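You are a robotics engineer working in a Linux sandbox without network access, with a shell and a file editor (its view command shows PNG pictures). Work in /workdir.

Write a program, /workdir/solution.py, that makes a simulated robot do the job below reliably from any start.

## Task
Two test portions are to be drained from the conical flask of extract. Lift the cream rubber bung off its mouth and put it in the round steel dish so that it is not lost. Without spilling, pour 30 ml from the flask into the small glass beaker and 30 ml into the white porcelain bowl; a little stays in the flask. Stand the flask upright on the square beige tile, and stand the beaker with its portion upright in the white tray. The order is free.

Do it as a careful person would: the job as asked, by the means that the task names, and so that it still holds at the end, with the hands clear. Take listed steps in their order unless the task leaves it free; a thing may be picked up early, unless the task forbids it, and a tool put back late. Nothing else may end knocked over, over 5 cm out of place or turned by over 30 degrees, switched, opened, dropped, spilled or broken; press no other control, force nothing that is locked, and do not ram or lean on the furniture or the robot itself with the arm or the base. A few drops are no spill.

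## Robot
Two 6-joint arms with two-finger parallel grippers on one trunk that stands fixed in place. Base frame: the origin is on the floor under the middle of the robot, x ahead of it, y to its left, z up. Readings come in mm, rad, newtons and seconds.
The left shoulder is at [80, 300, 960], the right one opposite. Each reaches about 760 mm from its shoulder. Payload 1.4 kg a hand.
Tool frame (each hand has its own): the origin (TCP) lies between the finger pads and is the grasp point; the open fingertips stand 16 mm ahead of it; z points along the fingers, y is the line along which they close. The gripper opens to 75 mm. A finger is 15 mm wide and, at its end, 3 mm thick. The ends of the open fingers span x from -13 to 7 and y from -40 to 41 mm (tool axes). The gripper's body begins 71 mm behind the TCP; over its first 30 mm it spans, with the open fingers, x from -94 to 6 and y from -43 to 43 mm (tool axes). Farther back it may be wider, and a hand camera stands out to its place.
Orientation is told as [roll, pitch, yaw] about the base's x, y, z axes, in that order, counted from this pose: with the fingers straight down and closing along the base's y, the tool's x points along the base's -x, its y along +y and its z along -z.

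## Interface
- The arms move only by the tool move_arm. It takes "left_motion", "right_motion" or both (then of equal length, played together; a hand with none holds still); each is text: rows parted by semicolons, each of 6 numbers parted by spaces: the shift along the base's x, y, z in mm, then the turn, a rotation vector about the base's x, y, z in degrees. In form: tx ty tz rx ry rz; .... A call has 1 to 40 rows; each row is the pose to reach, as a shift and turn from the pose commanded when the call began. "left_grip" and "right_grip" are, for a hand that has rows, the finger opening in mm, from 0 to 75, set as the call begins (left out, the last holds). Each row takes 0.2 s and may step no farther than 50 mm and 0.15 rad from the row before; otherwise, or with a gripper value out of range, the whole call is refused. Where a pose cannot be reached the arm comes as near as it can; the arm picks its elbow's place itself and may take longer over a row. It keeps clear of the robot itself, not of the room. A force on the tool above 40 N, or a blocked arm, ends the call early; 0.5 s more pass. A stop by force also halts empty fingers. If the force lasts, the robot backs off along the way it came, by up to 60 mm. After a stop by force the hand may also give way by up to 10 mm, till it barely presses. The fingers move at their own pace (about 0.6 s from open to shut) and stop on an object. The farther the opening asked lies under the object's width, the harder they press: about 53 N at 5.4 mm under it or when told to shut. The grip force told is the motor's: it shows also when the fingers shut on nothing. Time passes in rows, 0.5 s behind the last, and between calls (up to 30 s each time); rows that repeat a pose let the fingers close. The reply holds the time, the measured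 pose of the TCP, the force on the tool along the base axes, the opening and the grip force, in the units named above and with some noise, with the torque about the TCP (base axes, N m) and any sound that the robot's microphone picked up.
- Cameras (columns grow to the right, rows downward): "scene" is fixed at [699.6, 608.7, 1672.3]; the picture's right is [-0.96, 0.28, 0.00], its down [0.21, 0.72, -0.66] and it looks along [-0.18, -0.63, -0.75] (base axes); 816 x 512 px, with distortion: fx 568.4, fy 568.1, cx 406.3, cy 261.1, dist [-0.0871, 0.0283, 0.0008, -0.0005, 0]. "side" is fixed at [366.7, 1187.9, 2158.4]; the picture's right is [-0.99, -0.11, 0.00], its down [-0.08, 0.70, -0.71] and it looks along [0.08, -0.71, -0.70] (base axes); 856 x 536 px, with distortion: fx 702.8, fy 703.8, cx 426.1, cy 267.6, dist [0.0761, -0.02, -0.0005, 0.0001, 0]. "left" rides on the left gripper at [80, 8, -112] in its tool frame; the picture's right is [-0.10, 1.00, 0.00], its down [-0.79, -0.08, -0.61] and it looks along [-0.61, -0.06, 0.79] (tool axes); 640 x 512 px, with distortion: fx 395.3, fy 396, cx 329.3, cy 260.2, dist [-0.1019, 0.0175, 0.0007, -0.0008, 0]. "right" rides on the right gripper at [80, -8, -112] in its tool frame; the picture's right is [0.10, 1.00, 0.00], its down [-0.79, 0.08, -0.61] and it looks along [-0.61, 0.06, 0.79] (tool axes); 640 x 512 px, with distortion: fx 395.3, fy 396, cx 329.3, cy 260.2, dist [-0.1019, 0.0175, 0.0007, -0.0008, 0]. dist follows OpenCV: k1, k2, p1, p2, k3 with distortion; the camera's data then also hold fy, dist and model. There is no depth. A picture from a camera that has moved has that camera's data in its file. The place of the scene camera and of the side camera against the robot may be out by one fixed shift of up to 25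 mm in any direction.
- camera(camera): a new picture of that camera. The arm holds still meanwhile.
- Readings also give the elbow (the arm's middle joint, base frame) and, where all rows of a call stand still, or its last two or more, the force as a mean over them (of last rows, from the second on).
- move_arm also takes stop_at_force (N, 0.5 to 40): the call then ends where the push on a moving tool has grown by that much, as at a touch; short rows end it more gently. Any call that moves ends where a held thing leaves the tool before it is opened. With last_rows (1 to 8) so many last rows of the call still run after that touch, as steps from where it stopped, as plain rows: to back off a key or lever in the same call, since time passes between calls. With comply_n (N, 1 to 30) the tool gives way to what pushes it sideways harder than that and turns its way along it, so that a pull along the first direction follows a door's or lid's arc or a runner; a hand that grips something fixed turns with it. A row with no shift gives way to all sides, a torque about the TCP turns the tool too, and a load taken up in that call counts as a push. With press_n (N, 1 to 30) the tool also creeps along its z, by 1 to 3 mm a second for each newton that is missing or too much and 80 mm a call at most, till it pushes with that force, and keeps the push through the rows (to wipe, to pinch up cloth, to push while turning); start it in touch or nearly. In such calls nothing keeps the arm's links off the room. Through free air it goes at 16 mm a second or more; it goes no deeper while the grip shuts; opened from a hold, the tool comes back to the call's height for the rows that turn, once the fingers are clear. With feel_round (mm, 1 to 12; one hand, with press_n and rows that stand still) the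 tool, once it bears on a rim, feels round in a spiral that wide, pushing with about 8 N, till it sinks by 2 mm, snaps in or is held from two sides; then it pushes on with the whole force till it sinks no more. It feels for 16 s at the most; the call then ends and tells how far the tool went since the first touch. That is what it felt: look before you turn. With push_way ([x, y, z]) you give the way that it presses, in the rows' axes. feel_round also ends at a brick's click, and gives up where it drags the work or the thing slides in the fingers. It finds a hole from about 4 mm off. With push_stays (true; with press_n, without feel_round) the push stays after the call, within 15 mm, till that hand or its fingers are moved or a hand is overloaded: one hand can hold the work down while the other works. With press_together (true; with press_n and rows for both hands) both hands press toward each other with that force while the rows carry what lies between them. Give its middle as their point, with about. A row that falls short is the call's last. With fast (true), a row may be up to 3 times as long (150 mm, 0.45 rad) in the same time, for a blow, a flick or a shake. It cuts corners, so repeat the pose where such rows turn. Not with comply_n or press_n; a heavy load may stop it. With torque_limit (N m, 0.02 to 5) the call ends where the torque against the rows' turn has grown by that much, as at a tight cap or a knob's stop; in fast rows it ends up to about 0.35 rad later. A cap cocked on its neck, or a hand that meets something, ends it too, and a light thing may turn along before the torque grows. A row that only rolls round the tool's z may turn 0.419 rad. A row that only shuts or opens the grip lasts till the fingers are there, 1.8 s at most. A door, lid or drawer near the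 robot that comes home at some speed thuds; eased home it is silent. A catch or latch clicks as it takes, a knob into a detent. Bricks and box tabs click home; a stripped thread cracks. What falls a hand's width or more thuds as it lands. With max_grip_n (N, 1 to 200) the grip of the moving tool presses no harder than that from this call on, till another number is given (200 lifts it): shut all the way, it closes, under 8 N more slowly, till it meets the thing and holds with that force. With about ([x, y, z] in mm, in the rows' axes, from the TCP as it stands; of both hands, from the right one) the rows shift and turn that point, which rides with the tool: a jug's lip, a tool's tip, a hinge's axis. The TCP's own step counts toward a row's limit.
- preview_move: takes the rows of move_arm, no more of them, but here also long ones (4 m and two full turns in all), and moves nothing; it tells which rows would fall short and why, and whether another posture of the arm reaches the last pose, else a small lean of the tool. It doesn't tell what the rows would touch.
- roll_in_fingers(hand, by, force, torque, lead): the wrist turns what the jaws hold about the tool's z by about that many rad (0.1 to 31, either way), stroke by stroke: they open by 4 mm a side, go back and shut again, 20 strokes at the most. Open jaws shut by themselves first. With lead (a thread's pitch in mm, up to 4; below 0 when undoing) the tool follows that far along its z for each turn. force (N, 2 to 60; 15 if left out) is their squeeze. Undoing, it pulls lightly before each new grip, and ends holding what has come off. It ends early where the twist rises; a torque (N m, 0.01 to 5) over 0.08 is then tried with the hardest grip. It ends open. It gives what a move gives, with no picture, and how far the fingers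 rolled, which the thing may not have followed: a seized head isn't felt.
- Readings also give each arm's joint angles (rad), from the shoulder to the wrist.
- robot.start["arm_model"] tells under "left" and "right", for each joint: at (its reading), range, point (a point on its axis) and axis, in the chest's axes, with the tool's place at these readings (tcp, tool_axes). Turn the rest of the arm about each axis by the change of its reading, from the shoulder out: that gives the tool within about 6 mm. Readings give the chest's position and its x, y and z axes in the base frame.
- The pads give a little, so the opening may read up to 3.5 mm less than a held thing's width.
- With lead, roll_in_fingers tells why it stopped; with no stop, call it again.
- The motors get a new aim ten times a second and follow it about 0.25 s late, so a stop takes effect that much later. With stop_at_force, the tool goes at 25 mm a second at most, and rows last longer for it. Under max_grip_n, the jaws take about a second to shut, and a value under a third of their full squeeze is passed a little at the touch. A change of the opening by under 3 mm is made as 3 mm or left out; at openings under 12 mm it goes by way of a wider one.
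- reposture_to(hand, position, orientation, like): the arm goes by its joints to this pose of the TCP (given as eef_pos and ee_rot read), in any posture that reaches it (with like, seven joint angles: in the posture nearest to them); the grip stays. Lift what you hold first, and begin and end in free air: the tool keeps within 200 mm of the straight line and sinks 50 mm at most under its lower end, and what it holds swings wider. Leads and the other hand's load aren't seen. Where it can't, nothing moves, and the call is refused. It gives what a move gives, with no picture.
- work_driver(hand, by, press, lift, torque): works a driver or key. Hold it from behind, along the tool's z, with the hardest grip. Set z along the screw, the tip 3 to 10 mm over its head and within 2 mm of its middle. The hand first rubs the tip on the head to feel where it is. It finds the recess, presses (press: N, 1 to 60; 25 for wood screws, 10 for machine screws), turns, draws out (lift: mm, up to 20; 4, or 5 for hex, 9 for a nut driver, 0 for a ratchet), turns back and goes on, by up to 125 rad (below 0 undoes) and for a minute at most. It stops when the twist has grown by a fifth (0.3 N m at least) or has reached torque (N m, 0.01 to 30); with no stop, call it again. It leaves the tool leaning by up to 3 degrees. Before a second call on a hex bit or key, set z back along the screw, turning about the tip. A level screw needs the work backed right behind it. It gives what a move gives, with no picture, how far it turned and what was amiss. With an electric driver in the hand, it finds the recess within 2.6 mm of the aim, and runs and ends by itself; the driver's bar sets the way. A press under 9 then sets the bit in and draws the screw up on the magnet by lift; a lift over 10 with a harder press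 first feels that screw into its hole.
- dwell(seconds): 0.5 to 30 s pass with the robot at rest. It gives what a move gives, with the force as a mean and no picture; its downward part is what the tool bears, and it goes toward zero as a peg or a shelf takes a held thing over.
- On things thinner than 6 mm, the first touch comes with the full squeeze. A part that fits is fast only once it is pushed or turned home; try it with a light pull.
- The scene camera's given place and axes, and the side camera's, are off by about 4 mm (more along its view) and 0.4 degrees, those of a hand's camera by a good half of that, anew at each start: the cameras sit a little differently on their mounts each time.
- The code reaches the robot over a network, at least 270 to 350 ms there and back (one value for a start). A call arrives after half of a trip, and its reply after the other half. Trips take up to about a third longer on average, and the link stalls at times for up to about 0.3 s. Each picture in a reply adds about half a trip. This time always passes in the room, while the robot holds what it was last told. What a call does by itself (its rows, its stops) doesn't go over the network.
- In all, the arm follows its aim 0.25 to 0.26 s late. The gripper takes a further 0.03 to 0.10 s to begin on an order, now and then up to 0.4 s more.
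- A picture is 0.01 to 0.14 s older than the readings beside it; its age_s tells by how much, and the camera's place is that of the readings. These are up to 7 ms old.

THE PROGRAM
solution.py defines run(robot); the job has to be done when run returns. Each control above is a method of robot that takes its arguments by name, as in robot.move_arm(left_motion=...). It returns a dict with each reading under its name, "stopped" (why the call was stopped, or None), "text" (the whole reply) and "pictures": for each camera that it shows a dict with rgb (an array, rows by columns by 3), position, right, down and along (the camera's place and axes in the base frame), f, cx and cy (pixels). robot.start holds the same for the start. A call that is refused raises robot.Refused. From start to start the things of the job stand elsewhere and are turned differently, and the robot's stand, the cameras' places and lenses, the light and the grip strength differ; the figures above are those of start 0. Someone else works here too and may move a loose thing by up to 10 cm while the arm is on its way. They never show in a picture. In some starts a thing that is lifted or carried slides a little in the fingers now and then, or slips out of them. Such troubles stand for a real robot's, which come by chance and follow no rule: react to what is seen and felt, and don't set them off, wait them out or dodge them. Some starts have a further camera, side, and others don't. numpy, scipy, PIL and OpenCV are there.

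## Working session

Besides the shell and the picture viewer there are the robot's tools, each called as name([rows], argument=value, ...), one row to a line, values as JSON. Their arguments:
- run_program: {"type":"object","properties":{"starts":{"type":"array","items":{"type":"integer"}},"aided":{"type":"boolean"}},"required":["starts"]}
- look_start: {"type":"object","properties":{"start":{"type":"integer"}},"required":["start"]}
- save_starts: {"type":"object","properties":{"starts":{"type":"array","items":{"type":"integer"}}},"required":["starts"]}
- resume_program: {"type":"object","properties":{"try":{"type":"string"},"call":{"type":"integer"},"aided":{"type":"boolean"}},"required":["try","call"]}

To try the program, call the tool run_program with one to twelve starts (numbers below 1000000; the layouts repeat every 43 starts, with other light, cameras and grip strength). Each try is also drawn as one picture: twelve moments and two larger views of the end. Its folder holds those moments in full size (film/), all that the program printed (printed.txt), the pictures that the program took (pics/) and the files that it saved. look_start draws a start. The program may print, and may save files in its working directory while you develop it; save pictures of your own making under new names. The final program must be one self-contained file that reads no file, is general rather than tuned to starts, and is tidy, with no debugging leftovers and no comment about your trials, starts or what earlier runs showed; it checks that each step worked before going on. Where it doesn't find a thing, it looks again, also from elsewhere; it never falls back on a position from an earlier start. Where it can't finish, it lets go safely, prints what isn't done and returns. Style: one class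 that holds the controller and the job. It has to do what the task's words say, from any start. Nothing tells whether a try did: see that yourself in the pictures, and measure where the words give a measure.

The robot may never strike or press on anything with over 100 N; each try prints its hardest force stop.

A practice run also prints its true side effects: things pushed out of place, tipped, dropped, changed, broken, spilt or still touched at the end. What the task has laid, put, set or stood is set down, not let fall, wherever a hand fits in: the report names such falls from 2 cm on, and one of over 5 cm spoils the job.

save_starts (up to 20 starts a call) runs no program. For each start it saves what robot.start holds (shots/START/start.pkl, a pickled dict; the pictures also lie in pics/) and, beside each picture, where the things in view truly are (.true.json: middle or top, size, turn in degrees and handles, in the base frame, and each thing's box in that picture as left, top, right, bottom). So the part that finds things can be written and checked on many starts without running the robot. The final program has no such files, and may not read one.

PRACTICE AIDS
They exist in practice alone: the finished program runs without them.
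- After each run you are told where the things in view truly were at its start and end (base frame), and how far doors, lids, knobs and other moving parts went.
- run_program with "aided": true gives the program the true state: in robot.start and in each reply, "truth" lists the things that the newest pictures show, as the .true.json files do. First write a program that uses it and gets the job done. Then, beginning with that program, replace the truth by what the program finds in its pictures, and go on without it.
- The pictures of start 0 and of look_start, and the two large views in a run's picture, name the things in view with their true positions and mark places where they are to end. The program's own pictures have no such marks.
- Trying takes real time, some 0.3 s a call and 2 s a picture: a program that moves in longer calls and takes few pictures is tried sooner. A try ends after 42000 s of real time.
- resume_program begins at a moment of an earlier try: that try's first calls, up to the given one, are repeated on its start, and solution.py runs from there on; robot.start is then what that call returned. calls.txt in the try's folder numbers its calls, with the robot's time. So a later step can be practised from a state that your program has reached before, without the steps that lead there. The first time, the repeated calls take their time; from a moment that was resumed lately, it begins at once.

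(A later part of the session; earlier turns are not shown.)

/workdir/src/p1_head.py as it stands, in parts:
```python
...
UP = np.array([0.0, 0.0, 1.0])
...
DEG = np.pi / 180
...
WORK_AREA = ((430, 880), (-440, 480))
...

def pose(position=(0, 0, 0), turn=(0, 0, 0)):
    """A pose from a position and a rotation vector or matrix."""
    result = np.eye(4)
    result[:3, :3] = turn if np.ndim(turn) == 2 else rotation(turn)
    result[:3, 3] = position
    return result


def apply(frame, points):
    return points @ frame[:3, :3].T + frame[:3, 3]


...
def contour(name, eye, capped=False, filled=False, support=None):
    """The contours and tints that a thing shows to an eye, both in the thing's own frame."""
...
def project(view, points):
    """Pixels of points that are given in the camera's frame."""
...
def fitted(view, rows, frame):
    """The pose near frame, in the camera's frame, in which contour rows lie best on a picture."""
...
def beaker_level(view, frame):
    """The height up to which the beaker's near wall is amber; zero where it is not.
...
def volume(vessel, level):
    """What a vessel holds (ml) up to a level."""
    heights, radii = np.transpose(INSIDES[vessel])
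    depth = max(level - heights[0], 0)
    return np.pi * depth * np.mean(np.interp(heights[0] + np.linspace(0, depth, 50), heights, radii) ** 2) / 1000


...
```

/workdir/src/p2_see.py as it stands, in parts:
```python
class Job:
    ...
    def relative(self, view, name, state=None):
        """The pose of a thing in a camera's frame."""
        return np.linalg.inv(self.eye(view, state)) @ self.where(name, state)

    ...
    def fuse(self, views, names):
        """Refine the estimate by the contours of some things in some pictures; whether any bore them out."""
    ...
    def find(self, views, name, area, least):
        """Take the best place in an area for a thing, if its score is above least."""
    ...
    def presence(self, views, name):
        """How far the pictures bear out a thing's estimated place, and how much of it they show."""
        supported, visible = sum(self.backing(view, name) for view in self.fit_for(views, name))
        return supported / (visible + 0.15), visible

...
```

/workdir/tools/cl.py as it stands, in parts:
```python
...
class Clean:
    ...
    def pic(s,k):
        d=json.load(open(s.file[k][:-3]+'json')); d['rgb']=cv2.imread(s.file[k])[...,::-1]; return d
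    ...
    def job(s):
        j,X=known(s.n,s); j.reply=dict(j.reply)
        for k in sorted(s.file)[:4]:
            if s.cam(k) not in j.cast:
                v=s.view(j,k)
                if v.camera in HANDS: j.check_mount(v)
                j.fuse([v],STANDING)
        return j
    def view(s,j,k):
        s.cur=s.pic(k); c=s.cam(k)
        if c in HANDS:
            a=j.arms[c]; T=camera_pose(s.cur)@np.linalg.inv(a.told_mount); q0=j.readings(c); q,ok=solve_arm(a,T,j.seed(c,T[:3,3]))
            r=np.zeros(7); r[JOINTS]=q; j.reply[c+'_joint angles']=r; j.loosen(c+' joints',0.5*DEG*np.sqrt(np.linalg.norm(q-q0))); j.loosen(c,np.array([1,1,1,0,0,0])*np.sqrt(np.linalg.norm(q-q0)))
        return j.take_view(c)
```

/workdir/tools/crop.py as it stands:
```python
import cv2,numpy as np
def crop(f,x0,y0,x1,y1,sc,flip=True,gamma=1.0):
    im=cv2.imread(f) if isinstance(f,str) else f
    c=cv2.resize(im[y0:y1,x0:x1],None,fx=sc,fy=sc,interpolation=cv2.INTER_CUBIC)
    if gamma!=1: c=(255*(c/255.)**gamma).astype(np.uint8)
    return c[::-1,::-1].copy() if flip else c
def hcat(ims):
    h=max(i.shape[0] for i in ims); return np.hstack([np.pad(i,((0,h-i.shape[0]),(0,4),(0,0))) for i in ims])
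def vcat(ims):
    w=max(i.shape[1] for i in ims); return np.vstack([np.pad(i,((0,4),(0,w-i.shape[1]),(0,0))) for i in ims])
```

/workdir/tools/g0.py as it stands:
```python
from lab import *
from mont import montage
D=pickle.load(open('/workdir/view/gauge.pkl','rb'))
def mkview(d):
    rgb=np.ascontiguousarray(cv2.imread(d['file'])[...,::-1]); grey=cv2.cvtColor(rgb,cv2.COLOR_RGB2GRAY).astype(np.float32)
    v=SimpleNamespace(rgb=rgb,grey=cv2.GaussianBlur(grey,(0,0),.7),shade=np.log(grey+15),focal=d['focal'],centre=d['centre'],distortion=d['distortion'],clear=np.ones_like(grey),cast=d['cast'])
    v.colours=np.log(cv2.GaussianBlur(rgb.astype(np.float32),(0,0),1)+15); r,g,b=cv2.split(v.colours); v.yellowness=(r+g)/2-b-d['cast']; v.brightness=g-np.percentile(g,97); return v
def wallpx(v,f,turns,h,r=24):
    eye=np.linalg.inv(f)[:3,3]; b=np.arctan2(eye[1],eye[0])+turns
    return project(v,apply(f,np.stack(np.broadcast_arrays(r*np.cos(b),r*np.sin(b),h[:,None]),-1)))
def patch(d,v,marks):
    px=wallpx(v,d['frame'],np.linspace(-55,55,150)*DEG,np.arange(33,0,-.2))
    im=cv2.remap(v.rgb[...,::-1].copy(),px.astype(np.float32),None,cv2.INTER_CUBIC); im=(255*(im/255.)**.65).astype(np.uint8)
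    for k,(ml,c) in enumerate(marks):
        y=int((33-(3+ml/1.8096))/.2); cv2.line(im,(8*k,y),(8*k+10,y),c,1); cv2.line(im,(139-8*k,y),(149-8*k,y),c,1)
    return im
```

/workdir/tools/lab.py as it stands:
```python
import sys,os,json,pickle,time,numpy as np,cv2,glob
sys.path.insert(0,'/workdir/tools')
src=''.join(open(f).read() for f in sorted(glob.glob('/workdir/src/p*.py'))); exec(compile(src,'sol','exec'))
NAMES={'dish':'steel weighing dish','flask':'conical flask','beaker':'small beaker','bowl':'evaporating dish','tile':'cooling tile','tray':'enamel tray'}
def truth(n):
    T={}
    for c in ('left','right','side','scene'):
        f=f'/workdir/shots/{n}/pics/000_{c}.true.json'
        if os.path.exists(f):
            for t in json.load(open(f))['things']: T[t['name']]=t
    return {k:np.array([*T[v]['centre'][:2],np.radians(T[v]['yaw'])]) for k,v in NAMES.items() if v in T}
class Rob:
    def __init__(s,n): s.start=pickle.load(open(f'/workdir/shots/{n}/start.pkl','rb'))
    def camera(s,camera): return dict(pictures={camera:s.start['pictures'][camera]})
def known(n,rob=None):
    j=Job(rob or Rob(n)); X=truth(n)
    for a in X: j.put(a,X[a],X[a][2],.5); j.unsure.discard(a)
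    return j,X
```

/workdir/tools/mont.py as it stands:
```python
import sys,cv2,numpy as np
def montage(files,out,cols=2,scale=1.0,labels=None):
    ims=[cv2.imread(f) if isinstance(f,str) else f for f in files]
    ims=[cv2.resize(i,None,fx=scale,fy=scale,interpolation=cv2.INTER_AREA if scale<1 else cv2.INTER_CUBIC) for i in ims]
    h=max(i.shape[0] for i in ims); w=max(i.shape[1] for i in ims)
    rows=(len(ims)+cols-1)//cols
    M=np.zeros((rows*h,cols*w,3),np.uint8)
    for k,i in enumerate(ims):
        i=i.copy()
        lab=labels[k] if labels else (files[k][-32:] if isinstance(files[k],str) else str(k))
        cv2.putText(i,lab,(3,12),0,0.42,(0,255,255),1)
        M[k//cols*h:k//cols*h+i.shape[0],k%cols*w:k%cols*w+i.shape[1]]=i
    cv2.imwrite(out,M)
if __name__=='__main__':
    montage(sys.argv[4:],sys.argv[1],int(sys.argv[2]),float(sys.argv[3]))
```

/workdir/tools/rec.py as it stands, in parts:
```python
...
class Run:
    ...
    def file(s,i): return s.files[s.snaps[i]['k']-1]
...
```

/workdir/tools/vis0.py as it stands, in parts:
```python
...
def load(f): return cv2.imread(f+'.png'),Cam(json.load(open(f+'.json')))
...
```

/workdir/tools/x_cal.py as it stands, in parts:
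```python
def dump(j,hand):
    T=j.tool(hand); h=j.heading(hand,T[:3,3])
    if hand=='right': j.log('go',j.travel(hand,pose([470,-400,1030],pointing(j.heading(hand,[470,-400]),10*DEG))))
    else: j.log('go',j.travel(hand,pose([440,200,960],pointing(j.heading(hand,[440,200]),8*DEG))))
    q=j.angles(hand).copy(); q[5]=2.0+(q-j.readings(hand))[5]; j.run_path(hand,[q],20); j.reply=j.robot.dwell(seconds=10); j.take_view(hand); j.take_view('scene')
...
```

run_program(starts=[13519,27499,10613,13192,24494,60220,50021,38793,14957,68796,68854,20583])

```text
start 13519: the program ran to its end; ended at 435 s after 251 calls; force stops 0; side effects: none; picture: runs/029_start13519/film.png
truly, at the start (base frame, mm): rubber bung middle [667.0, -42.0, 939.0], turned 75.0 degrees; steel weighing dish middle [511.0, -282.0, 805.0], turned -122.0 degrees; conical flask middle [667.0, -41.0, 857.0], turned 75.0 degrees; small beaker middle [482.0, 47.0, 824.0], turned 50.0 degrees; evaporating dish middle [548.0, -146.0, 805.0], turned -21.0 degrees; cooling tile middle [726.0, -278.0, 794.0], turned 105.0 degrees; enamel tray middle [675.0, 180.0, 799.0], turned -2.0 degrees; moisture analyser power switch middle [676.0, 340.0, 833.0], turned to -0.0 degrees (shut 0.0, open 24.0); moisture analyser stop key middle [697.0, 345.0, 865.0], slid to -0.0 (shut 0.0, open 3.0); moisture analyser start key middle [720.0, 345.0, 865.0], slid to -0.0 (shut 0.0, open 3.0); weighing left drawer middle [625.0, 277.0, 576.0], slid to 0.0 (shut 0.0, open 360.0); field soil clod middle [581.0, 650.0, 801.0], turned 10.0 degrees; moisture tin middle [580.0, 650.0, 802.0], turned -90.0 degrees; weighing right drawer middle [625.0, -118.0, 576.0], slid to 0.0 (shut 0.0, open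 360.0)
truly, at the end (base frame, mm): rubber bung middle [511.0, -279.0, 805.0], turned 52.0 degrees; steel weighing dish middle [514.0, -282.0, 805.0], turned -122.0 degrees; conical flask middle [727.0, -275.0, 869.0], turned 56.0 degrees; small beaker middle [677.0, 180.0, 828.0], turned 70.0 degrees; evaporating dish middle [548.0, -146.0, 805.0], turned -21.0 degrees; cooling tile middle [726.0, -278.0, 794.0], turned 105.0 degrees; enamel tray middle [675.0, 180.0, 799.0], turned -2.0 degrees; moisture analyser power switch middle [676.0, 340.0, 833.0], turned to -0.0 degrees (shut 0.0, open 24.0); moisture analyser stop key middle [697.0, 345.0, 865.0], slid to -0.0 (shut 0.0, open 3.0); moisture analyser start key middle [720.0, 345.0, 865.0], slid to -0.0 (shut 0.0, open 3.0)
truly, parts that move: moisture analyser power switch turns from 0 (shut) to 24 (open) degrees: -0 at the start, -0 to -0 on the way, -0 at the end; moisture analyser stop key slides from 0 (shut) to 3 (open) mm: -0 at the start, -0 to -0 on the way, -0 at the end; moisture analyser start key slides from 0 (shut) to 3 (open) mm: -0 at the start, -0 to -0 on the way, -0 at the end; weighing left drawer slides from 0 (shut) to 360 (open) mm: 0 at the start, 0 to 0 on the way, 0 at the end; weighing right drawer slides from 0 (shut) to 360 (open) mm: 0 at the start, 0 to 0 on the way, 0 at the end; moisture analyser lid turns from 0 (shut) to 85 (open) degrees: -0 at the start, -0 to -0 on the way, -0 at the end
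done, with 29 ml in the beaker and 29 ml in the bowl

start 27499: the program ran to its end; ended at 399 s after 227 calls; force stops 0; side effects: none; picture: runs/029_start27499/film.png
truly, at the start (base frame, mm): rubber bung middle [664.0, 34.0, 939.0], turned -133.0 degrees; steel weighing dish middle [498.0, -250.0, 805.0], turned -92.0 degrees; conical flask middle [663.0, 33.0, 857.0], turned -132.0 degrees; small beaker middle [491.0, 66.0, 824.0], turned -44.0 degrees; evaporating dish middle [500.0, -35.0, 805.0], turned -1.0 degrees; cooling tile middle [674.0, -207.0, 794.0], turned -158.0 degrees; enamel tray middle [599.0, 219.0, 799.0], turned -2.0 degrees; moisture analyser power switch middle [676.0, 390.0, 833.0], turned to -0.0 degrees (shut 0.0, open 24.0); moisture analyser stop key middle [697.0, 395.0, 865.0], slid to -0.0 (shut 0.0, open 3.0); moisture analyser start key middle [720.0, 395.0, 865.0], slid to -0.0 (shut 0.0, open 3.0); weighing left drawer middle [625.0, 327.0, 576.0], slid to 0.0 (shut 0.0, open 360.0); weighing right drawer middle [625.0, -68.0, 576.0], slid to 0.0 (shut 0.0, open 360.0)
truly, at the end (base frame, mm): rubber bung middle [496.0, -250.0, 805.0], turned -152.0 degrees; steel weighing dish middle [501.0, -250.0, 805.0], turned -92.0 degrees; conical flask middle [673.0, -210.0, 869.0], turned -154.0 degrees; small beaker middle [599.0, 237.0, 828.0], turned -64.0 degrees; evaporating dish middle [500.0, -35.0, 805.0], turned -1.0 degrees; cooling tile middle [674.0, -207.0, 794.0], turned -158.0 degrees; enamel tray middle [599.0, 219.0, 799.0], turned -2.0 degrees; moisture analyser power switch middle [676.0, 390.0, 833.0], turned to -0.0 degrees (shut 0.0, open 24.0); moisture analyser stop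 key middle [697.0, 395.0, 865.0], slid to -0.0 (shut 0.0, open 3.0); moisture analyser start key middle [720.0, 395.0, 865.0], slid to -0.0 (shut 0.0, open 3.0)
truly, parts that move: moisture analyser power switch turns from 0 (shut) to 24 (open) degrees: -0 at the start, -0 to -0 on the way, -0 at the end; moisture analyser stop key slides from 0 (shut) to 3 (open) mm: -0 at the start, -0 to -0 on the way, -0 at the end; moisture analyser start key slides from 0 (shut) to 3 (open) mm: -0 at the start, -0 to -0 on the way, -0 at the end; weighing left drawer slides from 0 (shut) to 360 (open) mm: 0 at the start, 0 to 0 on the way, 0 at the end; weighing right drawer slides from 0 (shut) to 360 (open) mm: 0 at the start, 0 to 0 on the way, 0 at the end; moisture analyser lid turns from 0 (shut) to 85 (open) degrees: -0 at the start, -0 to -0 on the way, -0 at the end
done, with 30 ml in the beaker and 32 ml in the bowl

start 10613: the program ran to its end; ended at 702 s after 393 calls; force stops 0; side effects: none; picture: runs/029_start10613/film.png
truly, at the start (base frame, mm): rubber bung middle [750.0, 52.0, 939.0], turned -8.0 degrees; steel weighing dish middle [535.0, -204.0, 805.0], turned 48.0 degrees; conical flask middle [751.0, 52.0, 857.0], turned -8.0 degrees; small beaker middle [646.0, 106.0, 824.0], turned 127.0 degrees; evaporating dish middle [623.0, -14.0, 805.0], turned 12.0 degrees; cooling tile middle [727.0, -180.0, 794.0], turned 167.0 degrees; enamel tray middle [595.0, 298.0, 799.0], turned 94.0 degrees; moisture analyser power switch middle [726.0, 390.0, 833.0], turned to -0.0 degrees (shut 0.0, open 24.0); moisture analyser stop key middle [747.0, 395.0, 865.0], slid to -0.0 (shut 0.0, open 3.0); moisture analyser start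 key middle [770.0, 395.0, 865.0], slid to -0.0 (shut 0.0, open 3.0); weighing left drawer middle [675.0, 327.0, 576.0], slid to 0.0 (shut 0.0, open 360.0)
truly, at the end (base frame, mm): rubber bung middle [528.0, -209.0, 805.0], turned -61.0 degrees; steel weighing dish middle [535.0, -205.0, 805.0], turned 48.0 degrees; conical flask middle [725.0, -181.0, 869.0], turned -77.0 degrees; small beaker middle [600.0, 299.0, 828.0], turned 145.0 degrees; evaporating dish middle [623.0, -14.0, 805.0], turned 12.0 degrees; cooling tile middle [727.0, -180.0, 794.0], turned 167.0 degrees; enamel tray middle [595.0, 298.0, 799.0], turned 94.0 degrees
truly, parts that move: moisture analyser power switch turns from 0 (shut) to 24 (open) degrees: -0 at the start, -0 to -0 on the way, -0 at the end; moisture analyser stop key slides from 0 (shut) to 3 (open) mm: -0 at the start, -0 to -0 on the way, -0 at the end; moisture analyser start key slides from 0 (shut) to 3 (open) mm: -0 at the start, -0 to -0 on the way, -0 at the end; weighing left drawer slides from 0 (shut) to 360 (open) mm: 0 at the start, 0 to 0 on the way, 0 at the end; weighing right drawer slides from 0 (shut) to 360 (open) mm: 0 at the start, 0 to 0 on the way, 0 at the end; moisture analyser lid turns from 0 (shut) to 85 (open) degrees: -0 at the start, -0 to -0 on the way, -0 at the end
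done, with 28 ml in the beaker and 32 ml in the bowl

start 13192: the program ran to its end; ended at 391 s after 225 calls; force stops 0; side effects: none; picture: runs/029_start13192/film.png
truly, at the start (base frame, mm): rubber bung middle [707.0, 55.0, 939.0], turned 137.0 degrees; steel weighing dish middle [486.0, -158.0, 805.0], turned 0.0 degrees; conical flask middle [706.0, 56.0, 857.0], turned 137.0 degrees; small beaker middle [514.0, 124.0, 824.0], turned 117.0 degrees; evaporating dish middle [489.0, -25.0, 805.0], turned -64.0 degrees; cooling tile middle [626.0, -184.0, 794.0], turned -177.0 degrees; enamel tray middle [556.0, 338.0, 799.0], turned -80.0 degrees; moisture analyser power switch middle [676.0, 440.0, 833.0], turned to -0.0 degrees (shut 0.0, open 24.0); moisture analyser stop key middle [697.0, 445.0, 865.0], slid to -0.0 (shut 0.0, open 3.0); moisture analyser start key middle [720.0, 445.0, 865.0], slid to -0.0 (shut 0.0, open 3.0); weighing left drawer middle [625.0, 377.0, 576.0], slid to 0.0 (shut 0.0, open 360.0)
truly, at the end (base frame, mm): rubber bung middle [474.0, -162.0, 805.0], turned 128.0 degrees; steel weighing dish middle [486.0, -158.0, 805.0], turned 0.0 degrees; conical flask middle [627.0, -180.0, 869.0], turned 120.0 degrees; small beaker middle [562.0, 339.0, 828.0], turned 143.0 degrees; evaporating dish middle [489.0, -25.0, 805.0], turned -64.0 degrees; cooling tile middle [626.0, -184.0, 794.0], turned -177.0 degrees; enamel tray middle [556.0, 338.0, 799.0], turned -80.0 degrees; moisture analyser power switch middle [676.0, 440.0, 833.0], turned to -0.0 degrees (shut 0.0, open 24.0); moisture analyser stop key middle [697.0, 445.0, 865.0], slid to -0.0 (shut 0.0, open 3.0); moisture analyser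 start key middle [720.0, 445.0, 865.0], slid to -0.0 (shut 0.0, open 3.0)
truly, parts that move: moisture analyser power switch turns from 0 (shut) to 24 (open) degrees: -0 at the start, -0 to -0 on the way, -0 at the end; moisture analyser stop key slides from 0 (shut) to 3 (open) mm: -0 at the start, -0 to -0 on the way, -0 at the end; moisture analyser start key slides from 0 (shut) to 3 (open) mm: -0 at the start, -0 to -0 on the way, -0 at the end; weighing left drawer slides from 0 (shut) to 360 (open) mm: 0 at the start, 0 to 0 on the way, 0 at the end; weighing right drawer slides from 0 (shut) to 360 (open) mm: 0 at the start, 0 to 0 on the way, 0 at the end; moisture analyser lid turns from 0 (shut) to 85 (open) degrees: -0 at the start, -0 to -0 on the way, -0 at the end
not done: the bowl holds 34 ml

start 24494: the program ran to its end; ended at 407 s after 241 calls; force stops 0; side effects: none; picture: runs/029_start24494/film.png
truly, at the start (base frame, mm): rubber bung middle [644.0, -75.0, 939.0], turned 43.0 degrees; steel weighing dish middle [475.0, -328.0, 805.0], turned 87.0 degrees; conical flask middle [645.0, -74.0, 857.0], turned 44.0 degrees; small beaker middle [506.0, 11.0, 824.0], turned -167.0 degrees; evaporating dish middle [492.0, -85.0, 805.0], turned -99.0 degrees; cooling tile middle [644.0, -233.0, 794.0], turned 79.0 degrees; enamel tray middle [650.0, 170.0, 799.0], turned 0.0 degrees; moisture analyser power switch middle [676.0, 340.0, 833.0], turned to -0.0 degrees (shut 0.0, open 24.0); moisture analyser stop key middle [697.0, 345.0, 865.0], slid to -0.0 (shut 0.0, open 3.0); moisture analyser start key middle [720.0, 345.0, 865.0], slid to -0.0 (shut 0.0, open 3.0); weighing left drawer middle [625.0, 277.0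, 576.0], slid to 0.0 (shut 0.0, open 360.0); field soil clod middle [581.0, 650.0, 801.0], turned 10.0 degrees; moisture tin middle [580.0, 650.0, 802.0], turned -90.0 degrees; weighing right drawer middle [625.0, -118.0, 576.0], slid to 0.0 (shut 0.0, open 360.0)
truly, at the end (base frame, mm): rubber bung middle [468.0, -330.0, 805.0], turned 17.0 degrees; steel weighing dish middle [475.0, -328.0, 805.0], turned 87.0 degrees; conical flask middle [646.0, -234.0, 869.0], turned 29.0 degrees; small beaker middle [654.0, 188.0, 828.0], turned 170.0 degrees; evaporating dish middle [492.0, -85.0, 805.0], turned -99.0 degrees; cooling tile middle [644.0, -233.0, 794.0], turned 79.0 degrees; enamel tray middle [650.0, 170.0, 799.0], turned 0.0 degrees; moisture analyser power switch middle [676.0, 340.0, 833.0], turned to -0.0 degrees (shut 0.0, open 24.0); moisture analyser stop key middle [697.0, 345.0, 865.0], slid to -0.0 (shut 0.0, open 3.0); moisture analyser start key middle [720.0, 345.0, 865.0], slid to -0.0 (shut 0.0, open 3.0)
truly, parts that move: moisture analyser power switch turns from 0 (shut) to 24 (open) degrees: -0 at the start, -0 to -0 on the way, -0 at the end; moisture analyser stop key slides from 0 (shut) to 3 (open) mm: -0 at the start, -0 to -0 on the way, -0 at the end; moisture analyser start key slides from 0 (shut) to 3 (open) mm: -0 at the start, -0 to -0 on the way, -0 at the end; weighing left drawer slides from 0 (shut) to 360 (open) mm: 0 at the start, 0 to 0 on the way, 0 at the end; weighing right drawer slides from 0 (shut) to 360 (open) mm: 0 at the start, 0 to 0 on the way, 0 at the end; moisture analyser lid turns from 0 (shut) to 85 (open) degrees: -0 at the start, -0 to -0 on the way, -0 at the end
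not done: the bowl holds 35 ml

start 60220: the program ran to its end; ended at 380 s after 228 calls; force stops 0; side effects: none; picture: runs/029_start60220/film.png
truly, at the start (base frame, mm): rubber bung middle [715.0, -6.0, 939.0], turned -82.0 degrees; steel weighing dish middle [506.0, -185.0, 805.0], turned -150.0 degrees; conical flask middle [715.0, -7.0, 857.0], turned -81.0 degrees; small beaker middle [601.0, 56.0, 824.0], turned -129.0 degrees; evaporating dish middle [485.0, -27.0, 805.0], turned -90.0 degrees; cooling tile middle [683.0, -168.0, 794.0], turned -152.0 degrees; enamel tray middle [596.0, 235.0, 799.0], turned -178.0 degrees; moisture analyser power switch middle [676.0, 390.0, 833.0], turned to -0.0 degrees (shut 0.0, open 24.0); moisture analyser stop key middle [697.0, 395.0, 865.0], slid to -0.0 (shut 0.0, open 3.0); moisture analyser start key middle [720.0, 395.0, 865.0], slid to -0.0 (shut 0.0, open 3.0); weighing left drawer middle [625.0, 327.0, 576.0], slid to 0.0 (shut 0.0, open 360.0); field soil clod middle [581.0, 700.0, 801.0], turned 10.0 degrees; moisture tin middle [580.0, 700.0, 802.0], turned -90.0 degrees; weighing right drawer middle [625.0, -68.0, 576.0], slid to 0.0 (shut 0.0, open 360.0)
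truly, at the end (base frame, mm): rubber bung middle [498.0, -187.0, 805.0], turned -93.0 degrees; steel weighing dish middle [507.0, -184.0, 805.0], turned -150.0 degrees; conical flask middle [685.0, -171.0, 869.0], turned -94.0 degrees; small beaker middle [596.0, 233.0, 828.0], turned -112.0 degrees; evaporating dish middle [485.0, -27.0, 805.0], turned -90.0 degrees; cooling tile middle [683.0, -168.0, 794.0], turned -152.0 degrees; enamel tray middle [596.0, 235.0, 799.0], turned -178.0 degrees; moisture analyser power switch middle [676.0, 390.0, 833.0], turned to -0.0 degrees (shut 0.0, open 24.0); moisture analyser stop key middle [697.0, 395.0, 865.0], slid to -0.0 (shut 0.0, open 3.0); moisture analyser start key middle [720.0, 395.0, 865.0], slid to -0.0 (shut 0.0, open 3.0)
truly, parts that move: moisture analyser power switch turns from 0 (shut) to 24 (open) degrees: -0 at the start, -0 to -0 on the way, -0 at the end; moisture analyser stop key slides from 0 (shut) to 3 (open) mm: -0 at the start, -0 to -0 on the way, -0 at the end; moisture analyser start key slides from 0 (shut) to 3 (open) mm: -0 at the start, -0 to -0 on the way, -0 at the end; weighing left drawer slides from 0 (shut) to 360 (open) mm: 0 at the start, 0 to 0 on the way, 0 at the end; weighing right drawer slides from 0 (shut) to 360 (open) mm: 0 at the start, 0 to 0 on the way, 0 at the end; moisture analyser lid turns from 0 (shut) to 85 (open) degrees: -0 at the start, -0 to -0 on the way, -0 at the end
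done, with 30 ml in the beaker and 33 ml in the bowl

start 50021: the program ran to its end; ended at 591 s after 357 calls; force stops 0; side effects: none; picture: runs/029_start50021/film.png
truly, at the start (base frame, mm): rubber bung middle [753.0, 42.0, 939.0], turned -83.0 degrees; steel weighing dish middle [486.0, -157.0, 805.0], turned 15.0 degrees; conical flask middle [753.0, 41.0, 857.0], turned -83.0 degrees; small beaker middle [612.0, 87.0, 824.0], turned 3.0 degrees; evaporating dish middle [580.0, -1.0, 805.0], turned -5.0 degrees; cooling tile middle [686.0, -214.0, 794.0], turned 148.0 degrees; enamel tray middle [565.0, 278.0, 799.0], turned -91.0 degrees; moisture analyser power switch middle [676.0, 390.0, 833.0], turned to -0.0 degrees (shut 0.0, open 24.0); moisture analyser stop key middle [697.0, 395.0, 865.0], slid to -0.0 (shut 0.0, open 3.0); moisture analyser start key middle [720.0, 395.0, 865.0], slid to -0.0 (shut 0.0, open 3.0); weighing left drawer middle [625.0, 327.0, 576.0], slid to 0.0 (shut 0.0, open 360.0); weighing right drawer middle [625.0, -68.0, 576.0], slid to 0.0 (shut 0.0, open 360.0)
truly, at the end (base frame, mm): rubber bung middle [477.0, -149.0, 805.0], turned -112.0 degrees; steel weighing dish middle [486.0, -156.0, 805.0], turned 15.0 degrees; conical flask middle [682.0, -219.0, 869.0], turned -118.0 degrees; small beaker middle [569.0, 287.0, 828.0], turned 6.0 degrees; evaporating dish middle [580.0, -1.0, 805.0], turned -5.0 degrees; cooling tile middle [686.0, -214.0, 794.0], turned 148.0 degrees; enamel tray middle [565.0, 278.0, 799.0], turned -91.0 degrees; moisture analyser power switch middle [676.0, 390.0, 833.0], turned to -0.0 degrees (shut 0.0, open 24.0); moisture analyser stop key middle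 [697.0, 395.0, 865.0], slid to -0.0 (shut 0.0, open 3.0); moisture analyser start key middle [720.0, 395.0, 865.0], slid to -0.0 (shut 0.0, open 3.0)
truly, parts that move: moisture analyser power switch turns from 0 (shut) to 24 (open) degrees: -0 at the start, -0 to -0 on the way, -0 at the end; moisture analyser stop key slides from 0 (shut) to 3 (open) mm: -0 at the start, -0 to -0 on the way, -0 at the end; moisture analyser start key slides from 0 (shut) to 3 (open) mm: -0 at the start, -0 to -0 on the way, -0 at the end; weighing left drawer slides from 0 (shut) to 360 (open) mm: 0 at the start, 0 to 0 on the way, 0 at the end; weighing right drawer slides from 0 (shut) to 360 (open) mm: 0 at the start, 0 to 0 on the way, 0 at the end; moisture analyser lid turns from 0 (shut) to 85 (open) degrees: -0 at the start, -0 to -0 on the way, -0 at the end
the flask slid in the fingers; taking it anew
done, with 28 ml in the beaker and 33 ml in the bowl

start 38793: the program ran to its end; ended at 415 s after 241 calls; force stops 0; side effects: none; picture: runs/029_start38793/film.png
truly, at the start (base frame, mm): rubber bung middle [679.0, 13.0, 939.0], turned -109.0 degrees; steel weighing dish middle [547.0, -198.0, 805.0], turned 41.0 degrees; conical flask middle [679.0, 12.0, 857.0], turned -109.0 degrees; small beaker middle [567.0, 63.0, 824.0], turned 24.0 degrees; evaporating dish middle [565.0, -69.0, 805.0], turned 10.0 degrees; cooling tile middle [722.0, -248.0, 794.0], turned -5.0 degrees; enamel tray middle [597.0, 218.0, 799.0], turned 173.0 degrees; moisture analyser power switch middle [726.0, 390.0, 833.0], turned to -0.0 degrees (shut 0.0, open 24.0); moisture analyser stop key middle [747.0, 395.0, 865.0], slid to -0.0 (shut 0.0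, open 3.0); moisture analyser start key middle [770.0, 395.0, 865.0], slid to -0.0 (shut 0.0, open 3.0); weighing left drawer middle [675.0, 327.0, 576.0], slid to 0.0 (shut 0.0, open 360.0)
truly, at the end (base frame, mm): rubber bung middle [543.0, -199.0, 805.0], turned -124.0 degrees; steel weighing dish middle [548.0, -198.0, 805.0], turned 41.0 degrees; conical flask middle [722.0, -250.0, 869.0], turned -132.0 degrees; small beaker middle [601.0, 220.0, 828.0], turned 40.0 degrees; evaporating dish middle [565.0, -69.0, 805.0], turned 10.0 degrees; cooling tile middle [722.0, -248.0, 794.0], turned -5.0 degrees; enamel tray middle [597.0, 218.0, 799.0], turned 173.0 degrees
truly, parts that move: moisture analyser power switch turns from 0 (shut) to 24 (open) degrees: -0 at the start, -0 to -0 on the way, -0 at the end; moisture analyser stop key slides from 0 (shut) to 3 (open) mm: -0 at the start, -0 to -0 on the way, -0 at the end; moisture analyser start key slides from 0 (shut) to 3 (open) mm: -0 at the start, -0 to -0 on the way, -0 at the end; weighing left drawer slides from 0 (shut) to 360 (open) mm: 0 at the start, 0 to 0 on the way, 0 at the end; weighing right drawer slides from 0 (shut) to 360 (open) mm: 0 at the start, 0 to 0 on the way, 0 at the end; moisture analyser lid turns from 0 (shut) to 85 (open) degrees: -0 at the start, -0 to -0 on the way, -0 at the end
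done, with 32 ml in the beaker and 33 ml in the bowl

start 14957: the program ran to its end; ended at 389 s after 234 calls; force stops 0; side effects: none; picture: runs/029_start14957/film.png
truly, at the start (base frame, mm): rubber bung middle [661.0, 33.0, 939.0], turned -164.0 degrees; steel weighing dish middle [484.0, -161.0, 805.0], turned -19.0 degrees; conical flask middle [660.0, 33.0, 857.0], turned -164.0 degrees; small beaker middle [511.0, 71.0, 824.0], turned 8.0 degrees; evaporating dish middle [485.0, -39.0, 805.0], turned -108.0 degrees; cooling tile middle [706.0, -152.0, 794.0], turned -133.0 degrees; enamel tray middle [650.0, 220.0, 799.0], turned 0.0 degrees; moisture analyser power switch middle [676.0, 390.0, 833.0], turned to -0.0 degrees (shut 0.0, open 24.0); moisture analyser stop key middle [697.0, 395.0, 865.0], slid to -0.0 (shut 0.0, open 3.0); moisture analyser start key middle [720.0, 395.0, 865.0], slid to -0.0 (shut 0.0, open 3.0); weighing left drawer middle [625.0, 327.0, 576.0], slid to 0.0 (shut 0.0, open 360.0); field soil clod middle [581.0, 700.0, 801.0], turned 10.0 degrees; moisture tin middle [580.0, 700.0, 802.0], turned -90.0 degrees; weighing right drawer middle [625.0, -68.0, 576.0], slid to 0.0 (shut 0.0, open 360.0)
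truly, at the end (base frame, mm): rubber bung middle [477.0, -166.0, 805.0], turned -174.0 degrees; steel weighing dish middle [485.0, -161.0, 805.0], turned -19.0 degrees; conical flask middle [706.0, -151.0, 869.0], turned -174.0 degrees; small beaker middle [653.0, 220.0, 828.0], turned 27.0 degrees; evaporating dish middle [485.0, -39.0, 805.0], turned -108.0 degrees; cooling tile middle [706.0, -152.0, 794.0], turned -133.0 degrees; enamel tray middle [650.0, 220.0, 799.0], turned 0.0 degrees; moisture analyser power switch middle [676.0, 390.0, 833.0], turned to -0.0 degrees (shut 0.0, open 24.0); moisture analyser stop key middle [697.0, 395.0, 865.0], slid to -0.0 (shut 0.0, open 3.0); moisture analyser start key middle [720.0, 395.0, 865.0], slid to -0.0 (shut 0.0, open 3.0)
truly, parts that move: moisture analyser power switch turns from 0 (shut) to 24 (open) degrees: -0 at the start, -0 to -0 on the way, -0 at the end; moisture analyser stop key slides from 0 (shut) to 3 (open) mm: -0 at the start, -0 to -0 on the way, -0 at the end; moisture analyser start key slides from 0 (shut) to 3 (open) mm: -0 at the start, -0 to -0 on the way, -0 at the end; weighing left drawer slides from 0 (shut) to 360 (open) mm: 0 at the start, 0 to 0 on the way, 0 at the end; weighing right drawer slides from 0 (shut) to 360 (open) mm: 0 at the start, 0 to 0 on the way, 0 at the end; moisture analyser lid turns from 0 (shut) to 85 (open) degrees: -0 at the start, -0 to -0 on the way, -0 at the end
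done, with 31 ml in the beaker and 33 ml in the bowl

start 68796: the program ran to its end; ended at 380 s after 225 calls; force stops 0; side effects: none; picture: runs/029_start68796/film.png
truly, at the start (base frame, mm): rubber bung middle [696.0, 23.0, 939.0], turned 139.0 degrees; steel weighing dish middle [477.0, -195.0, 805.0], turned -8.0 degrees; conical flask middle [695.0, 24.0, 857.0], turned 139.0 degrees; small beaker middle [512.0, 82.0, 824.0], turned -1.0 degrees; evaporating dish middle [492.0, -54.0, 805.0], turned -46.0 degrees; cooling tile middle [706.0, -229.0, 794.0], turned 139.0 degrees; enamel tray middle [718.0, 214.0, 799.0], turned -172.0 degrees; moisture analyser stop key middle [697.0, 395.0, 865.0], slid to -0.0 (shut 0.0, open 3.0); moisture analyser start key middle [720.0, 395.0, 865.0], slid to -0.0 (shut 0.0, open 3.0); weighing left drawer middle [625.0, 327.0, 576.0], slid to 0.0 (shut 0.0, open 360.0); field soil clod middle [581.0, 700.0, 801.0], turned 10.0 degrees; moisture tin middle [580.0, 700.0, 802.0], turned -90.0 degrees; weighing right drawer middle [625.0, -68.0, 576.0], slid to 0.0 (shut 0.0, open 360.0)
truly, at the end (base frame, mm): rubber bung middle [472.0, -196.0, 805.0], turned 124.0 degrees; steel weighing dish middle [479.0, -195.0, 805.0], turned -8.0 degrees; conical flask middle [712.0, -229.0, 869.0], turned 118.0 degrees; small beaker middle [713.0, 220.0, 828.0], turned 30.0 degrees; evaporating dish middle [492.0, -54.0, 805.0], turned -46.0 degrees; cooling tile middle [706.0, -229.0, 794.0], turned 139.0 degrees; enamel tray middle [718.0, 214.0, 799.0], turned -172.0 degrees; moisture analyser power switch middle [676.0, 390.0, 833.0], turned to -0.0 degrees (shut 0.0, open 24.0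); moisture analyser stop key middle [697.0, 395.0, 865.0], slid to -0.0 (shut 0.0, open 3.0); moisture analyser start key middle [720.0, 395.0, 865.0], slid to -0.0 (shut 0.0, open 3.0)
truly, parts that move: moisture analyser stop key slides from 0 (shut) to 3 (open) mm: -0 at the start, -0 to -0 on the way, -0 at the end; moisture analyser start key slides from 0 (shut) to 3 (open) mm: -0 at the start, -0 to -0 on the way, -0 at the end; weighing left drawer slides from 0 (shut) to 360 (open) mm: 0 at the start, 0 to 0 on the way, 0 at the end; weighing right drawer slides from 0 (shut) to 360 (open) mm: 0 at the start, 0 to 0 on the way, 0 at the end; moisture analyser power switch turns from 0 (shut) to 24 (open) degrees: -0 at the start, -0 to -0 on the way, -0 at the end; moisture analyser lid turns from 0 (shut) to 85 (open) degrees: -0 at the start, -0 to -0 on the way, -0 at the end
done, with 27 ml in the beaker and 32 ml in the bowl

start 68854: the program ran to its end; ended at 469 s after 282 calls; force stops 0; side effects: none; picture: runs/029_start68854/film.png
truly, at the start (base frame, mm): rubber bung middle [724.0, 56.0, 939.0], turned 6.0 degrees; steel weighing dish middle [515.0, -192.0, 805.0], turned -162.0 degrees; conical flask middle [725.0, 56.0, 857.0], turned 6.0 degrees; small beaker middle [493.0, 67.0, 824.0], turned -75.0 degrees; evaporating dish middle [495.0, -70.0, 805.0], turned -168.0 degrees; cooling tile middle [690.0, -167.0, 794.0], turned -175.0 degrees; enamel tray middle [650.0, 220.0, 799.0], turned 0.0 degrees; moisture analyser power switch middle [676.0, 390.0, 833.0], turned to -0.0 degrees (shut 0.0, open 24.0); moisture analyser stop key middle [697.0, 395.0, 865.0], slid to -0.0 (shut 0.0, open 3.0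); moisture analyser start key middle [720.0, 395.0, 865.0], slid to -0.0 (shut 0.0, open 3.0); weighing left drawer middle [625.0, 327.0, 576.0], slid to 0.0 (shut 0.0, open 360.0); weighing right drawer middle [625.0, -68.0, 576.0], slid to 0.0 (shut 0.0, open 360.0); field soil clod middle [581.0, 700.0, 801.0], turned 10.0 degrees; moisture tin middle [580.0, 700.0, 802.0], turned -90.0 degrees
truly, at the end (base frame, mm): rubber bung middle [505.0, -195.0, 805.0], turned -7.0 degrees; steel weighing dish middle [514.0, -193.0, 805.0], turned -161.0 degrees; conical flask middle [691.0, -172.0, 869.0], turned -16.0 degrees; small beaker middle [652.0, 220.0, 828.0], turned -54.0 degrees; evaporating dish middle [495.0, -70.0, 805.0], turned -168.0 degrees; cooling tile middle [690.0, -167.0, 794.0], turned -175.0 degrees; enamel tray middle [650.0, 220.0, 799.0], turned 0.0 degrees; moisture analyser power switch middle [676.0, 390.0, 833.0], turned to -0.0 degrees (shut 0.0, open 24.0); moisture analyser stop key middle [697.0, 395.0, 865.0], slid to -0.0 (shut 0.0, open 3.0); moisture analyser start key middle [720.0, 395.0, 865.0], slid to -0.0 (shut 0.0, open 3.0)
truly, parts that move: moisture analyser power switch turns from 0 (shut) to 24 (open) degrees: -0 at the start, -0 to -0 on the way, -0 at the end; moisture analyser stop key slides from 0 (shut) to 3 (open) mm: -0 at the start, -0 to -0 on the way, -0 at the end; moisture analyser start key slides from 0 (shut) to 3 (open) mm: -0 at the start, -0 to -0 on the way, -0 at the end; weighing left drawer slides from 0 (shut) to 360 (open) mm: 0 at the start, 0 to 0 on the way, 0 at the end; weighing right drawer slides from 0 (shut) to 360 (open) mm: 0 at the start, 0 to 0 on the way, 0 at the end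; moisture analyser lid turns from 0 (shut) to 85 (open) degrees: -0 at the start, -0 to -0 on the way, -0 at the end
done, with 33 ml in the beaker and 31 ml in the bowl

start 20583: the program ran to its end; ended at 405 s after 228 calls; force stops 0; side effects: none; picture: runs/029_start20583/film.png
truly, at the start (base frame, mm): rubber bung middle [712.0, -81.0, 939.0], turned -39.0 degrees; steel weighing dish middle [543.0, -272.0, 805.0], turned 12.0 degrees; conical flask middle [713.0, -82.0, 857.0], turned -39.0 degrees; small beaker middle [525.0, 63.0, 824.0], turned 70.0 degrees; evaporating dish middle [526.0, -56.0, 805.0], turned -108.0 degrees; cooling tile middle [698.0, -247.0, 794.0], turned 76.0 degrees; enamel tray middle [748.0, 173.0, 799.0], turned 135.0 degrees; moisture analyser power switch middle [676.0, 390.0, 833.0], turned to -0.0 degrees (shut 0.0, open 24.0); moisture analyser stop key middle [697.0, 395.0, 865.0], slid to -0.0 (shut 0.0, open 3.0); moisture analyser start key middle [720.0, 395.0, 865.0], slid to -0.0 (shut 0.0, open 3.0); weighing left drawer middle [625.0, 327.0, 576.0], slid to 0.0 (shut 0.0, open 360.0); weighing right drawer middle [625.0, -68.0, 576.0], slid to 0.0 (shut 0.0, open 360.0); field soil clod middle [581.0, 700.0, 801.0], turned 10.0 degrees
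truly, at the end (base frame, mm): rubber bung middle [539.0, -274.0, 805.0], turned -50.0 degrees; steel weighing dish middle [545.0, -272.0, 805.0], turned 11.0 degrees; conical flask middle [701.0, -251.0, 869.0], turned -53.0 degrees; small beaker middle [726.0, 197.0, 828.0], turned 88.0 degrees; evaporating dish middle [526.0, -56.0, 805.0], turned -108.0 degrees; cooling tile middle [698.0, -247.0, 794.0], turned 76.0 degrees; enamel tray middle [748.0, 173.0, 799.0], turned 135.0 degrees; moisture analyser power switch middle [676.0, 390.0, 833.0], turned to -0.0 degrees (shut 0.0, open 24.0); moisture analyser stop key middle [697.0, 395.0, 865.0], slid to -0.0 (shut 0.0, open 3.0); moisture analyser start key middle [720.0, 395.0, 865.0], slid to -0.0 (shut 0.0, open 3.0)
truly, parts that move: moisture analyser power switch turns from 0 (shut) to 24 (open) degrees: -0 at the start, -0 to -0 on the way, -0 at the end; moisture analyser stop key slides from 0 (shut) to 3 (open) mm: -0 at the start, -0 to -0 on the way, -0 at the end; moisture analyser start key slides from 0 (shut) to 3 (open) mm: -0 at the start, -0 to -0 on the way, -0 at the end; weighing left drawer slides from 0 (shut) to 360 (open) mm: 0 at the start, 0 to 0 on the way, 0 at the end; weighing right drawer slides from 0 (shut) to 360 (open) mm: 0 at the start, 0 to 0 on the way, 0 at the end; moisture analyser lid turns from 0 (shut) to 85 (open) degrees: -0 at the start, -0 to -0 on the way, -0 at the end
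done, with 30 ml in the beaker and 33 ml in the bowl
```

save_starts(starts=[13519,27499,10613,13192,24494,60220,50021,38793,14957,68796,68854,20583])

```text
shots/13519: start.pkl, pics/000_scene.true.json, pics/000_right.true.json, pics/000_left.true.json, pics/000_side.true.json
shots/27499: start.pkl, pics/000_scene.true.json, pics/000_right.true.json, pics/000_left.true.json, pics/000_side.true.json
shots/10613: start.pkl, pics/000_scene.true.json, pics/000_right.true.json, pics/000_left.true.json, pics/000_side.true.json
shots/13192: start.pkl, pics/000_scene.true.json, pics/000_right.true.json, pics/000_left.true.json, pics/000_side.true.json
shots/24494: start.pkl, pics/000_scene.true.json, pics/000_right.true.json, pics/000_left.true.json, pics/000_side.true.json
shots/60220: start.pkl, pics/000_scene.true.json, pics/000_right.true.json, pics/000_left.true.json, pics/000_side.true.json
shots/50021: start.pkl, pics/000_scene.true.json, pics/000_right.true.json, pics/000_left.true.json, pics/000_side.true.json
shots/38793: start.pkl, pics/000_scene.true.json, pics/000_right.true.json, pics/000_left.true.json, pics/000_side.true.json
shots/14957: start.pkl, pics/000_scene.true.json, pics/000_right.true.json, pics/000_left.true.json, pics/000_side.true.json
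shots/68796: start.pkl, pics/000_scene.true.json, pics/000_right.true.json, pics/000_left.true.json, pics/000_side.true.json
shots/68854: start.pkl, pics/000_scene.true.json, pics/000_right.true.json, pics/000_left.true.json, pics/000_side.true.json
shots/20583: start.pkl, pics/000_scene.true.json, pics/000_right.true.json, pics/000_left.true.json, pics/000_side.true.json
```

```bash
cd /workdir; cp -r src tools/src_029; cat tools/cl.py; sed -n 95,125p runs/029_start13519/calls.txt | cut -c1-150; ls runs/029_start13519 runs/029_start13519/pics | head -20
```

```text
from lab import *
from mont import montage
from crop import *
class Clean:
    def __init__(s,run,n):
        s.n=n; s.dir=f'/workdir/runs/{run}_start{n}'; s.start=Rob(n).start
        s.calls=[l.split() for l in open(s.dir+'/calls.txt') if l.split() and l.split()[0].isdigit()]
        F=sorted(glob.glob(s.dir+'/pics/*.png'),key=lambda f:int(os.path.basename(f).split('_')[0])); F=[f for f in F if not os.path.basename(f).startswith('000_')]
        C=[int(c[0]) for c in s.calls if c[3]=='camera']; assert len(C)==len(F),(len(C),len(F)); s.file=dict(zip(C,F))
        s.rests=[int(c[0]) for c in s.calls if c[3]=='dwell']
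    def pic(s,k):
        d=json.load(open(s.file[k][:-3]+'json')); d['rgb']=cv2.imread(s.file[k])[...,::-1]; return d
    def cam(s,k): return s.file[k].split('_')[-1][:-4]
    def camera(s,camera): return dict(pictures={camera:s.cur})
    def job(s):
        j,X=known(s.n,s); j.reply=dict(j.reply)
        for k in sorted(s.file)[:4]:
            if s.cam(k) not in j.cast:
                v=s.view(j,k)
                if v.camera in HANDS: j.check_mount(v)
                j.fuse([v],STANDING)
        return j
    def view(s,j,k):
        s.cur=s.pic(k); c=s.cam(k)
        if c in HANDS:
            a=j.arms[c]; T=camera_pose(s.cur)@np.linalg.inv(a.told_mount); q0=j.readings(c); q,ok=solve_arm(a,T,j.seed(c,T[:3,3]))
            r=np.zeros(7); r[JOINTS]=q; j.reply[c+'_joint angles']=r; j.loosen(c+' joints',0.5*DEG*np.sqrt(np.linalg.norm(q-q0))); j.loosen(c,np.array([1,1,1,0,0,0])*np.sqrt(np.linalg.norm(q-q0)))
        return j.take_view(c)
95 159.2 s move_arm
96 162.7 s move_arm
97 163.1 s camera
98 163.8 s camera
99 164.4 s camera
100 173.3 s move_arm
101 173.6 s camera
102 174.2 s camera
103 174.8 s camera
104 175.4 s camera
105 181.1 s move_arm
106 181.6 s camera
107 182.3 s camera
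108 182.9 s camera
109 183.4 s camera
110 190.0 s move_arm
111 190.4 s camera
112 191.0 s camera
113 191.6 s camera
114 192.1 s camera
115 196.3 s move_arm
116 196.6 s camera
117 197.2 s camera
118 197.8 s camera
119 198.3 s camera
120 202.5 s move_arm
121 206.3 s dwell
122 206.7 s camera
123 207.4 s camera
124 208.0 s camera
125 209.7 s move_arm
runs/029_start13519:
calls.txt
film
film.png
pics
printed.txt
solution.py

runs/029_start13519/pics:
000_left.json
000_left.png
000_right.json
000_right.png
000_scene.json
000_scene.png
000_side.json
000_side.png
004_scene.json
004_scene.png
005_side.json
```

```bash
cd /workdir/tools; export OMP_NUM_THREADS=1 OPENBLAS_NUM_THREADS=1; cat > c6.py <<'E'
from cl import *
run=sys.argv[1]; D=[]
for d in sorted(glob.glob(f'/workdir/runs/{run}_*')):
    n=int(d.split('start')[1]); R=Clean(run,n); j=R.job(); last=None; groups=[]
    for r in R.rests:
        p=np.array(R.pic(r+1)['position'])
        if last is None or np.linalg.norm(p-last)>3: groups.append([])
        groups[-1].append(r); last=p
    T={int(c[0]):float(c[1]) for c in R.calls}
    for g in groups:
        v=R.view(j,g[-1]+1); j.portions['beaker']=30; j.fuse([v],['tray','tile','bowl','dish'])
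        if j.presence([v],'beaker')[0]<.3 and g is groups[0]: j.unsure.add('flask'); print(n,'refind',j.find([v],'beaker',WORK_AREA,.3))
        j.fuse([v],['beaker'])
        ves=min(('beaker','bowl'),key=lambda x:np.linalg.norm(project(v,apply(j.relative(v,x),UP*17))-[340,125]))
        e=np.linalg.inv(j.relative(v,ves))[:3,3]-UP*17
        print(n,ves,'d%d e%d'%(np.linalg.norm(e),np.degrees(np.arcsin(e[2]/np.linalg.norm(e)))),end=': ')
        for r in g:
            rest=R.calls[r-3][3]=='move_arm' and R.calls[r-2][3]=='move_arm'; print('R'*rest,end='')
            for k in (r+1,r+2,r+3):
                v=R.view(j,k); fr=j.relative(v,ves); f=fitted(v,contour(ves,np.linalg.inv(fr)[:3,3],filled=True),fr); x=volume(ves,(beaker_level if ves=='beaker' else bowl_level)(v,f))
                D.append(dict(name=f'{run}_start{n}',ves=ves,rest=rest,tag='%d %d'%(k,r),file=R.file[k],frame=f,prior=fr,cast=j.cast['left'],focal=v.focal,centre=v.centre,distortion=v.distortion,old=x)); print('%.0f'%x,end=' ')
            print('|',end=' ')
        print()
pickle.dump(D,open(f'/workdir/view/gauge{run}.pkl','wb'))
E
python c6.py 029
```

```text
10613 refind True
10613 beaker d346 e34: 16 15 32 | 23 23 23 | 29 28 30 | 31 30 31 | R28 28 28 | 
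10613 bowl d343 e29: 17 0 15 | 10 8 7 | 18 19 19 | 25 25 26 | 29 28 29 | 34 35 35 | R32 32 32 | 
13192 beaker d378 e38: 19 19 19 | 24 25 27 | 30 31 31 | R28 28 28 | 
13192 bowl d378 e47: 0 21 0 | 10 9 11 | 23 21 22 | 31 28 30 | 33 34 34 | R34 34 34 | 
13519 beaker d363 e39: 15 0 0 | 18 0 0 | 23 23 23 | 31 31 31 | R29 29 29 | 
13519 bowl d393 e30: 9 11 8 | 15 18 18 | 30 29 31 | R29 29 29 | 
14957 beaker d418 e37: 16 18 16 | 23 23 23 | 28 28 29 | 30 30 31 | R31 31 31 | 
14957 bowl d314 e34: 0 0 0 | 0 9 0 | 12 12 11 | 21 20 23 | 30 31 30 | R33 33 33 | 
20583 beaker d345 e37: 0 0 0 | 23 23 23 | 25 26 30 | 31 31 31 | R30 30 30 | 
20583 bowl d347 e47: 0 0 0 | 9 4 9 | 14 13 17 | 25 22 24 | 34 29 32 | R33 33 33 | 
24494 beaker d347 e37: 18 18 19 | 24 24 23 | 30 30 28 | 28 28 28 | 32 32 32 | R31 31 31 | 
24494 bowl d376 e41: 0 0 0 | 5 3 18 | 14 11 14 | 22 22 23 | 29 29 27 | 36 35 35 | R35 35 36 | 
27499 beaker d377 e37: 18 18 18 | 21 24 25 | 29 31 29 | 32 32 32 | R30 30 30 | 
27499 bowl d345 e47: 0 0 0 | 7 7 8 | 18 17 18 | 24 22 25 | 29 30 30 | R32 32 32 | 
38793 beaker d378 e38: 0 0 0 | 22 22 22 | 28 28 28 | 26 26 25 | 32 33 33 | R32 31 32 | 
38793 bowl d380 e35: 0 0 0 | 11 0 14 | 15 15 16 | 20 20 21 | 24 24 24 | 30 30 28 | R33 34 33 | 
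50021 beaker d352 e38: 0 0 0 | 18 18 16 | 25 25 25 | 29 28 28 | 29 30 30 | R27 28 28 | 
50021 bowl d383 e47: 11 8 15 | 20 20 19 | 26 26 26 | 29 26 28 | 32 32 35 | R33 34 33 | 
60220 beaker d353 e37: 17 18 0 | 21 24 24 | 29 29 29 | 31 30 31 | R30 30 30 | 
60220 bowl d321 e47: 0 0 0 | 0 11 0 | 9 11 9 | 19 19 20 | 31 32 32 | R33 33 34 | 
68796 beaker d352 e34: 0 0 0 | 18 18 18 | 24 26 27 | 28 28 28 | 30 30 30 | R28 28 27 | 
68796 bowl d320 e47: 0 7 18 | 11 12 14 | 20 19 20 | 30 32 31 | R32 33 32 | 
68854 beaker d351 e38: 0 0 0 | 18 17 17 | 25 23 23 | 29 29 29 | 31 28 28 | 34 34 34 | R33 33 33 | 
68854 bowl d322 e47: 6 0 0 | 6 6 7 | 17 18 20 | 28 31 30 | R31 31 31 | 
```

```bash
cd /workdir/tools; export OMP_NUM_THREADS=1 OPENBLAS_NUM_THREADS=1; cat > h17.py <<'E'
from g0 import *
D=pickle.load(open('/workdir/view/gauge%s.pkl'%sys.argv[1],'rb'))
ims=[];labs=[]
for w in sorted({d['name'] for d in D}):
    d=[d for d in D if d['name']==w and d['ves']=='beaker'][-1]; R=np.linalg.norm(d['frame'][:3,3]); n=int(110*350/R)
    v=mkview(d); p=project(v,apply(d['frame'],UP*32)); im=v.rgb[...,::-1].copy(); S=320/n
    im=cv2.resize(cv2.getRectSubPix(im,(n,n),(float(p[0]),float(p[1]))),(320,320),interpolation=cv2.INTER_CUBIC); im=(255*(im/255.)**.6).astype(np.uint8)
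    for q in wallpx(v,d['frame'],np.linspace(-80,80,9)*DEG,np.array([0,beaker_level(v,d['frame']),72]),24.5).reshape(-1,2): cv2.circle(im,tuple(((q-p+n/2)*S-.5).round().astype(int)),1,(0,255,0),-1)
    ims.append(im[::-1,::-1].copy()); labs.append('%s %.1f'%(w[9:],d['old']))
montage(ims,'/workdir/view/a.png',4,1,labs)
E
python h17.py 029
```

```text
(no output)
```

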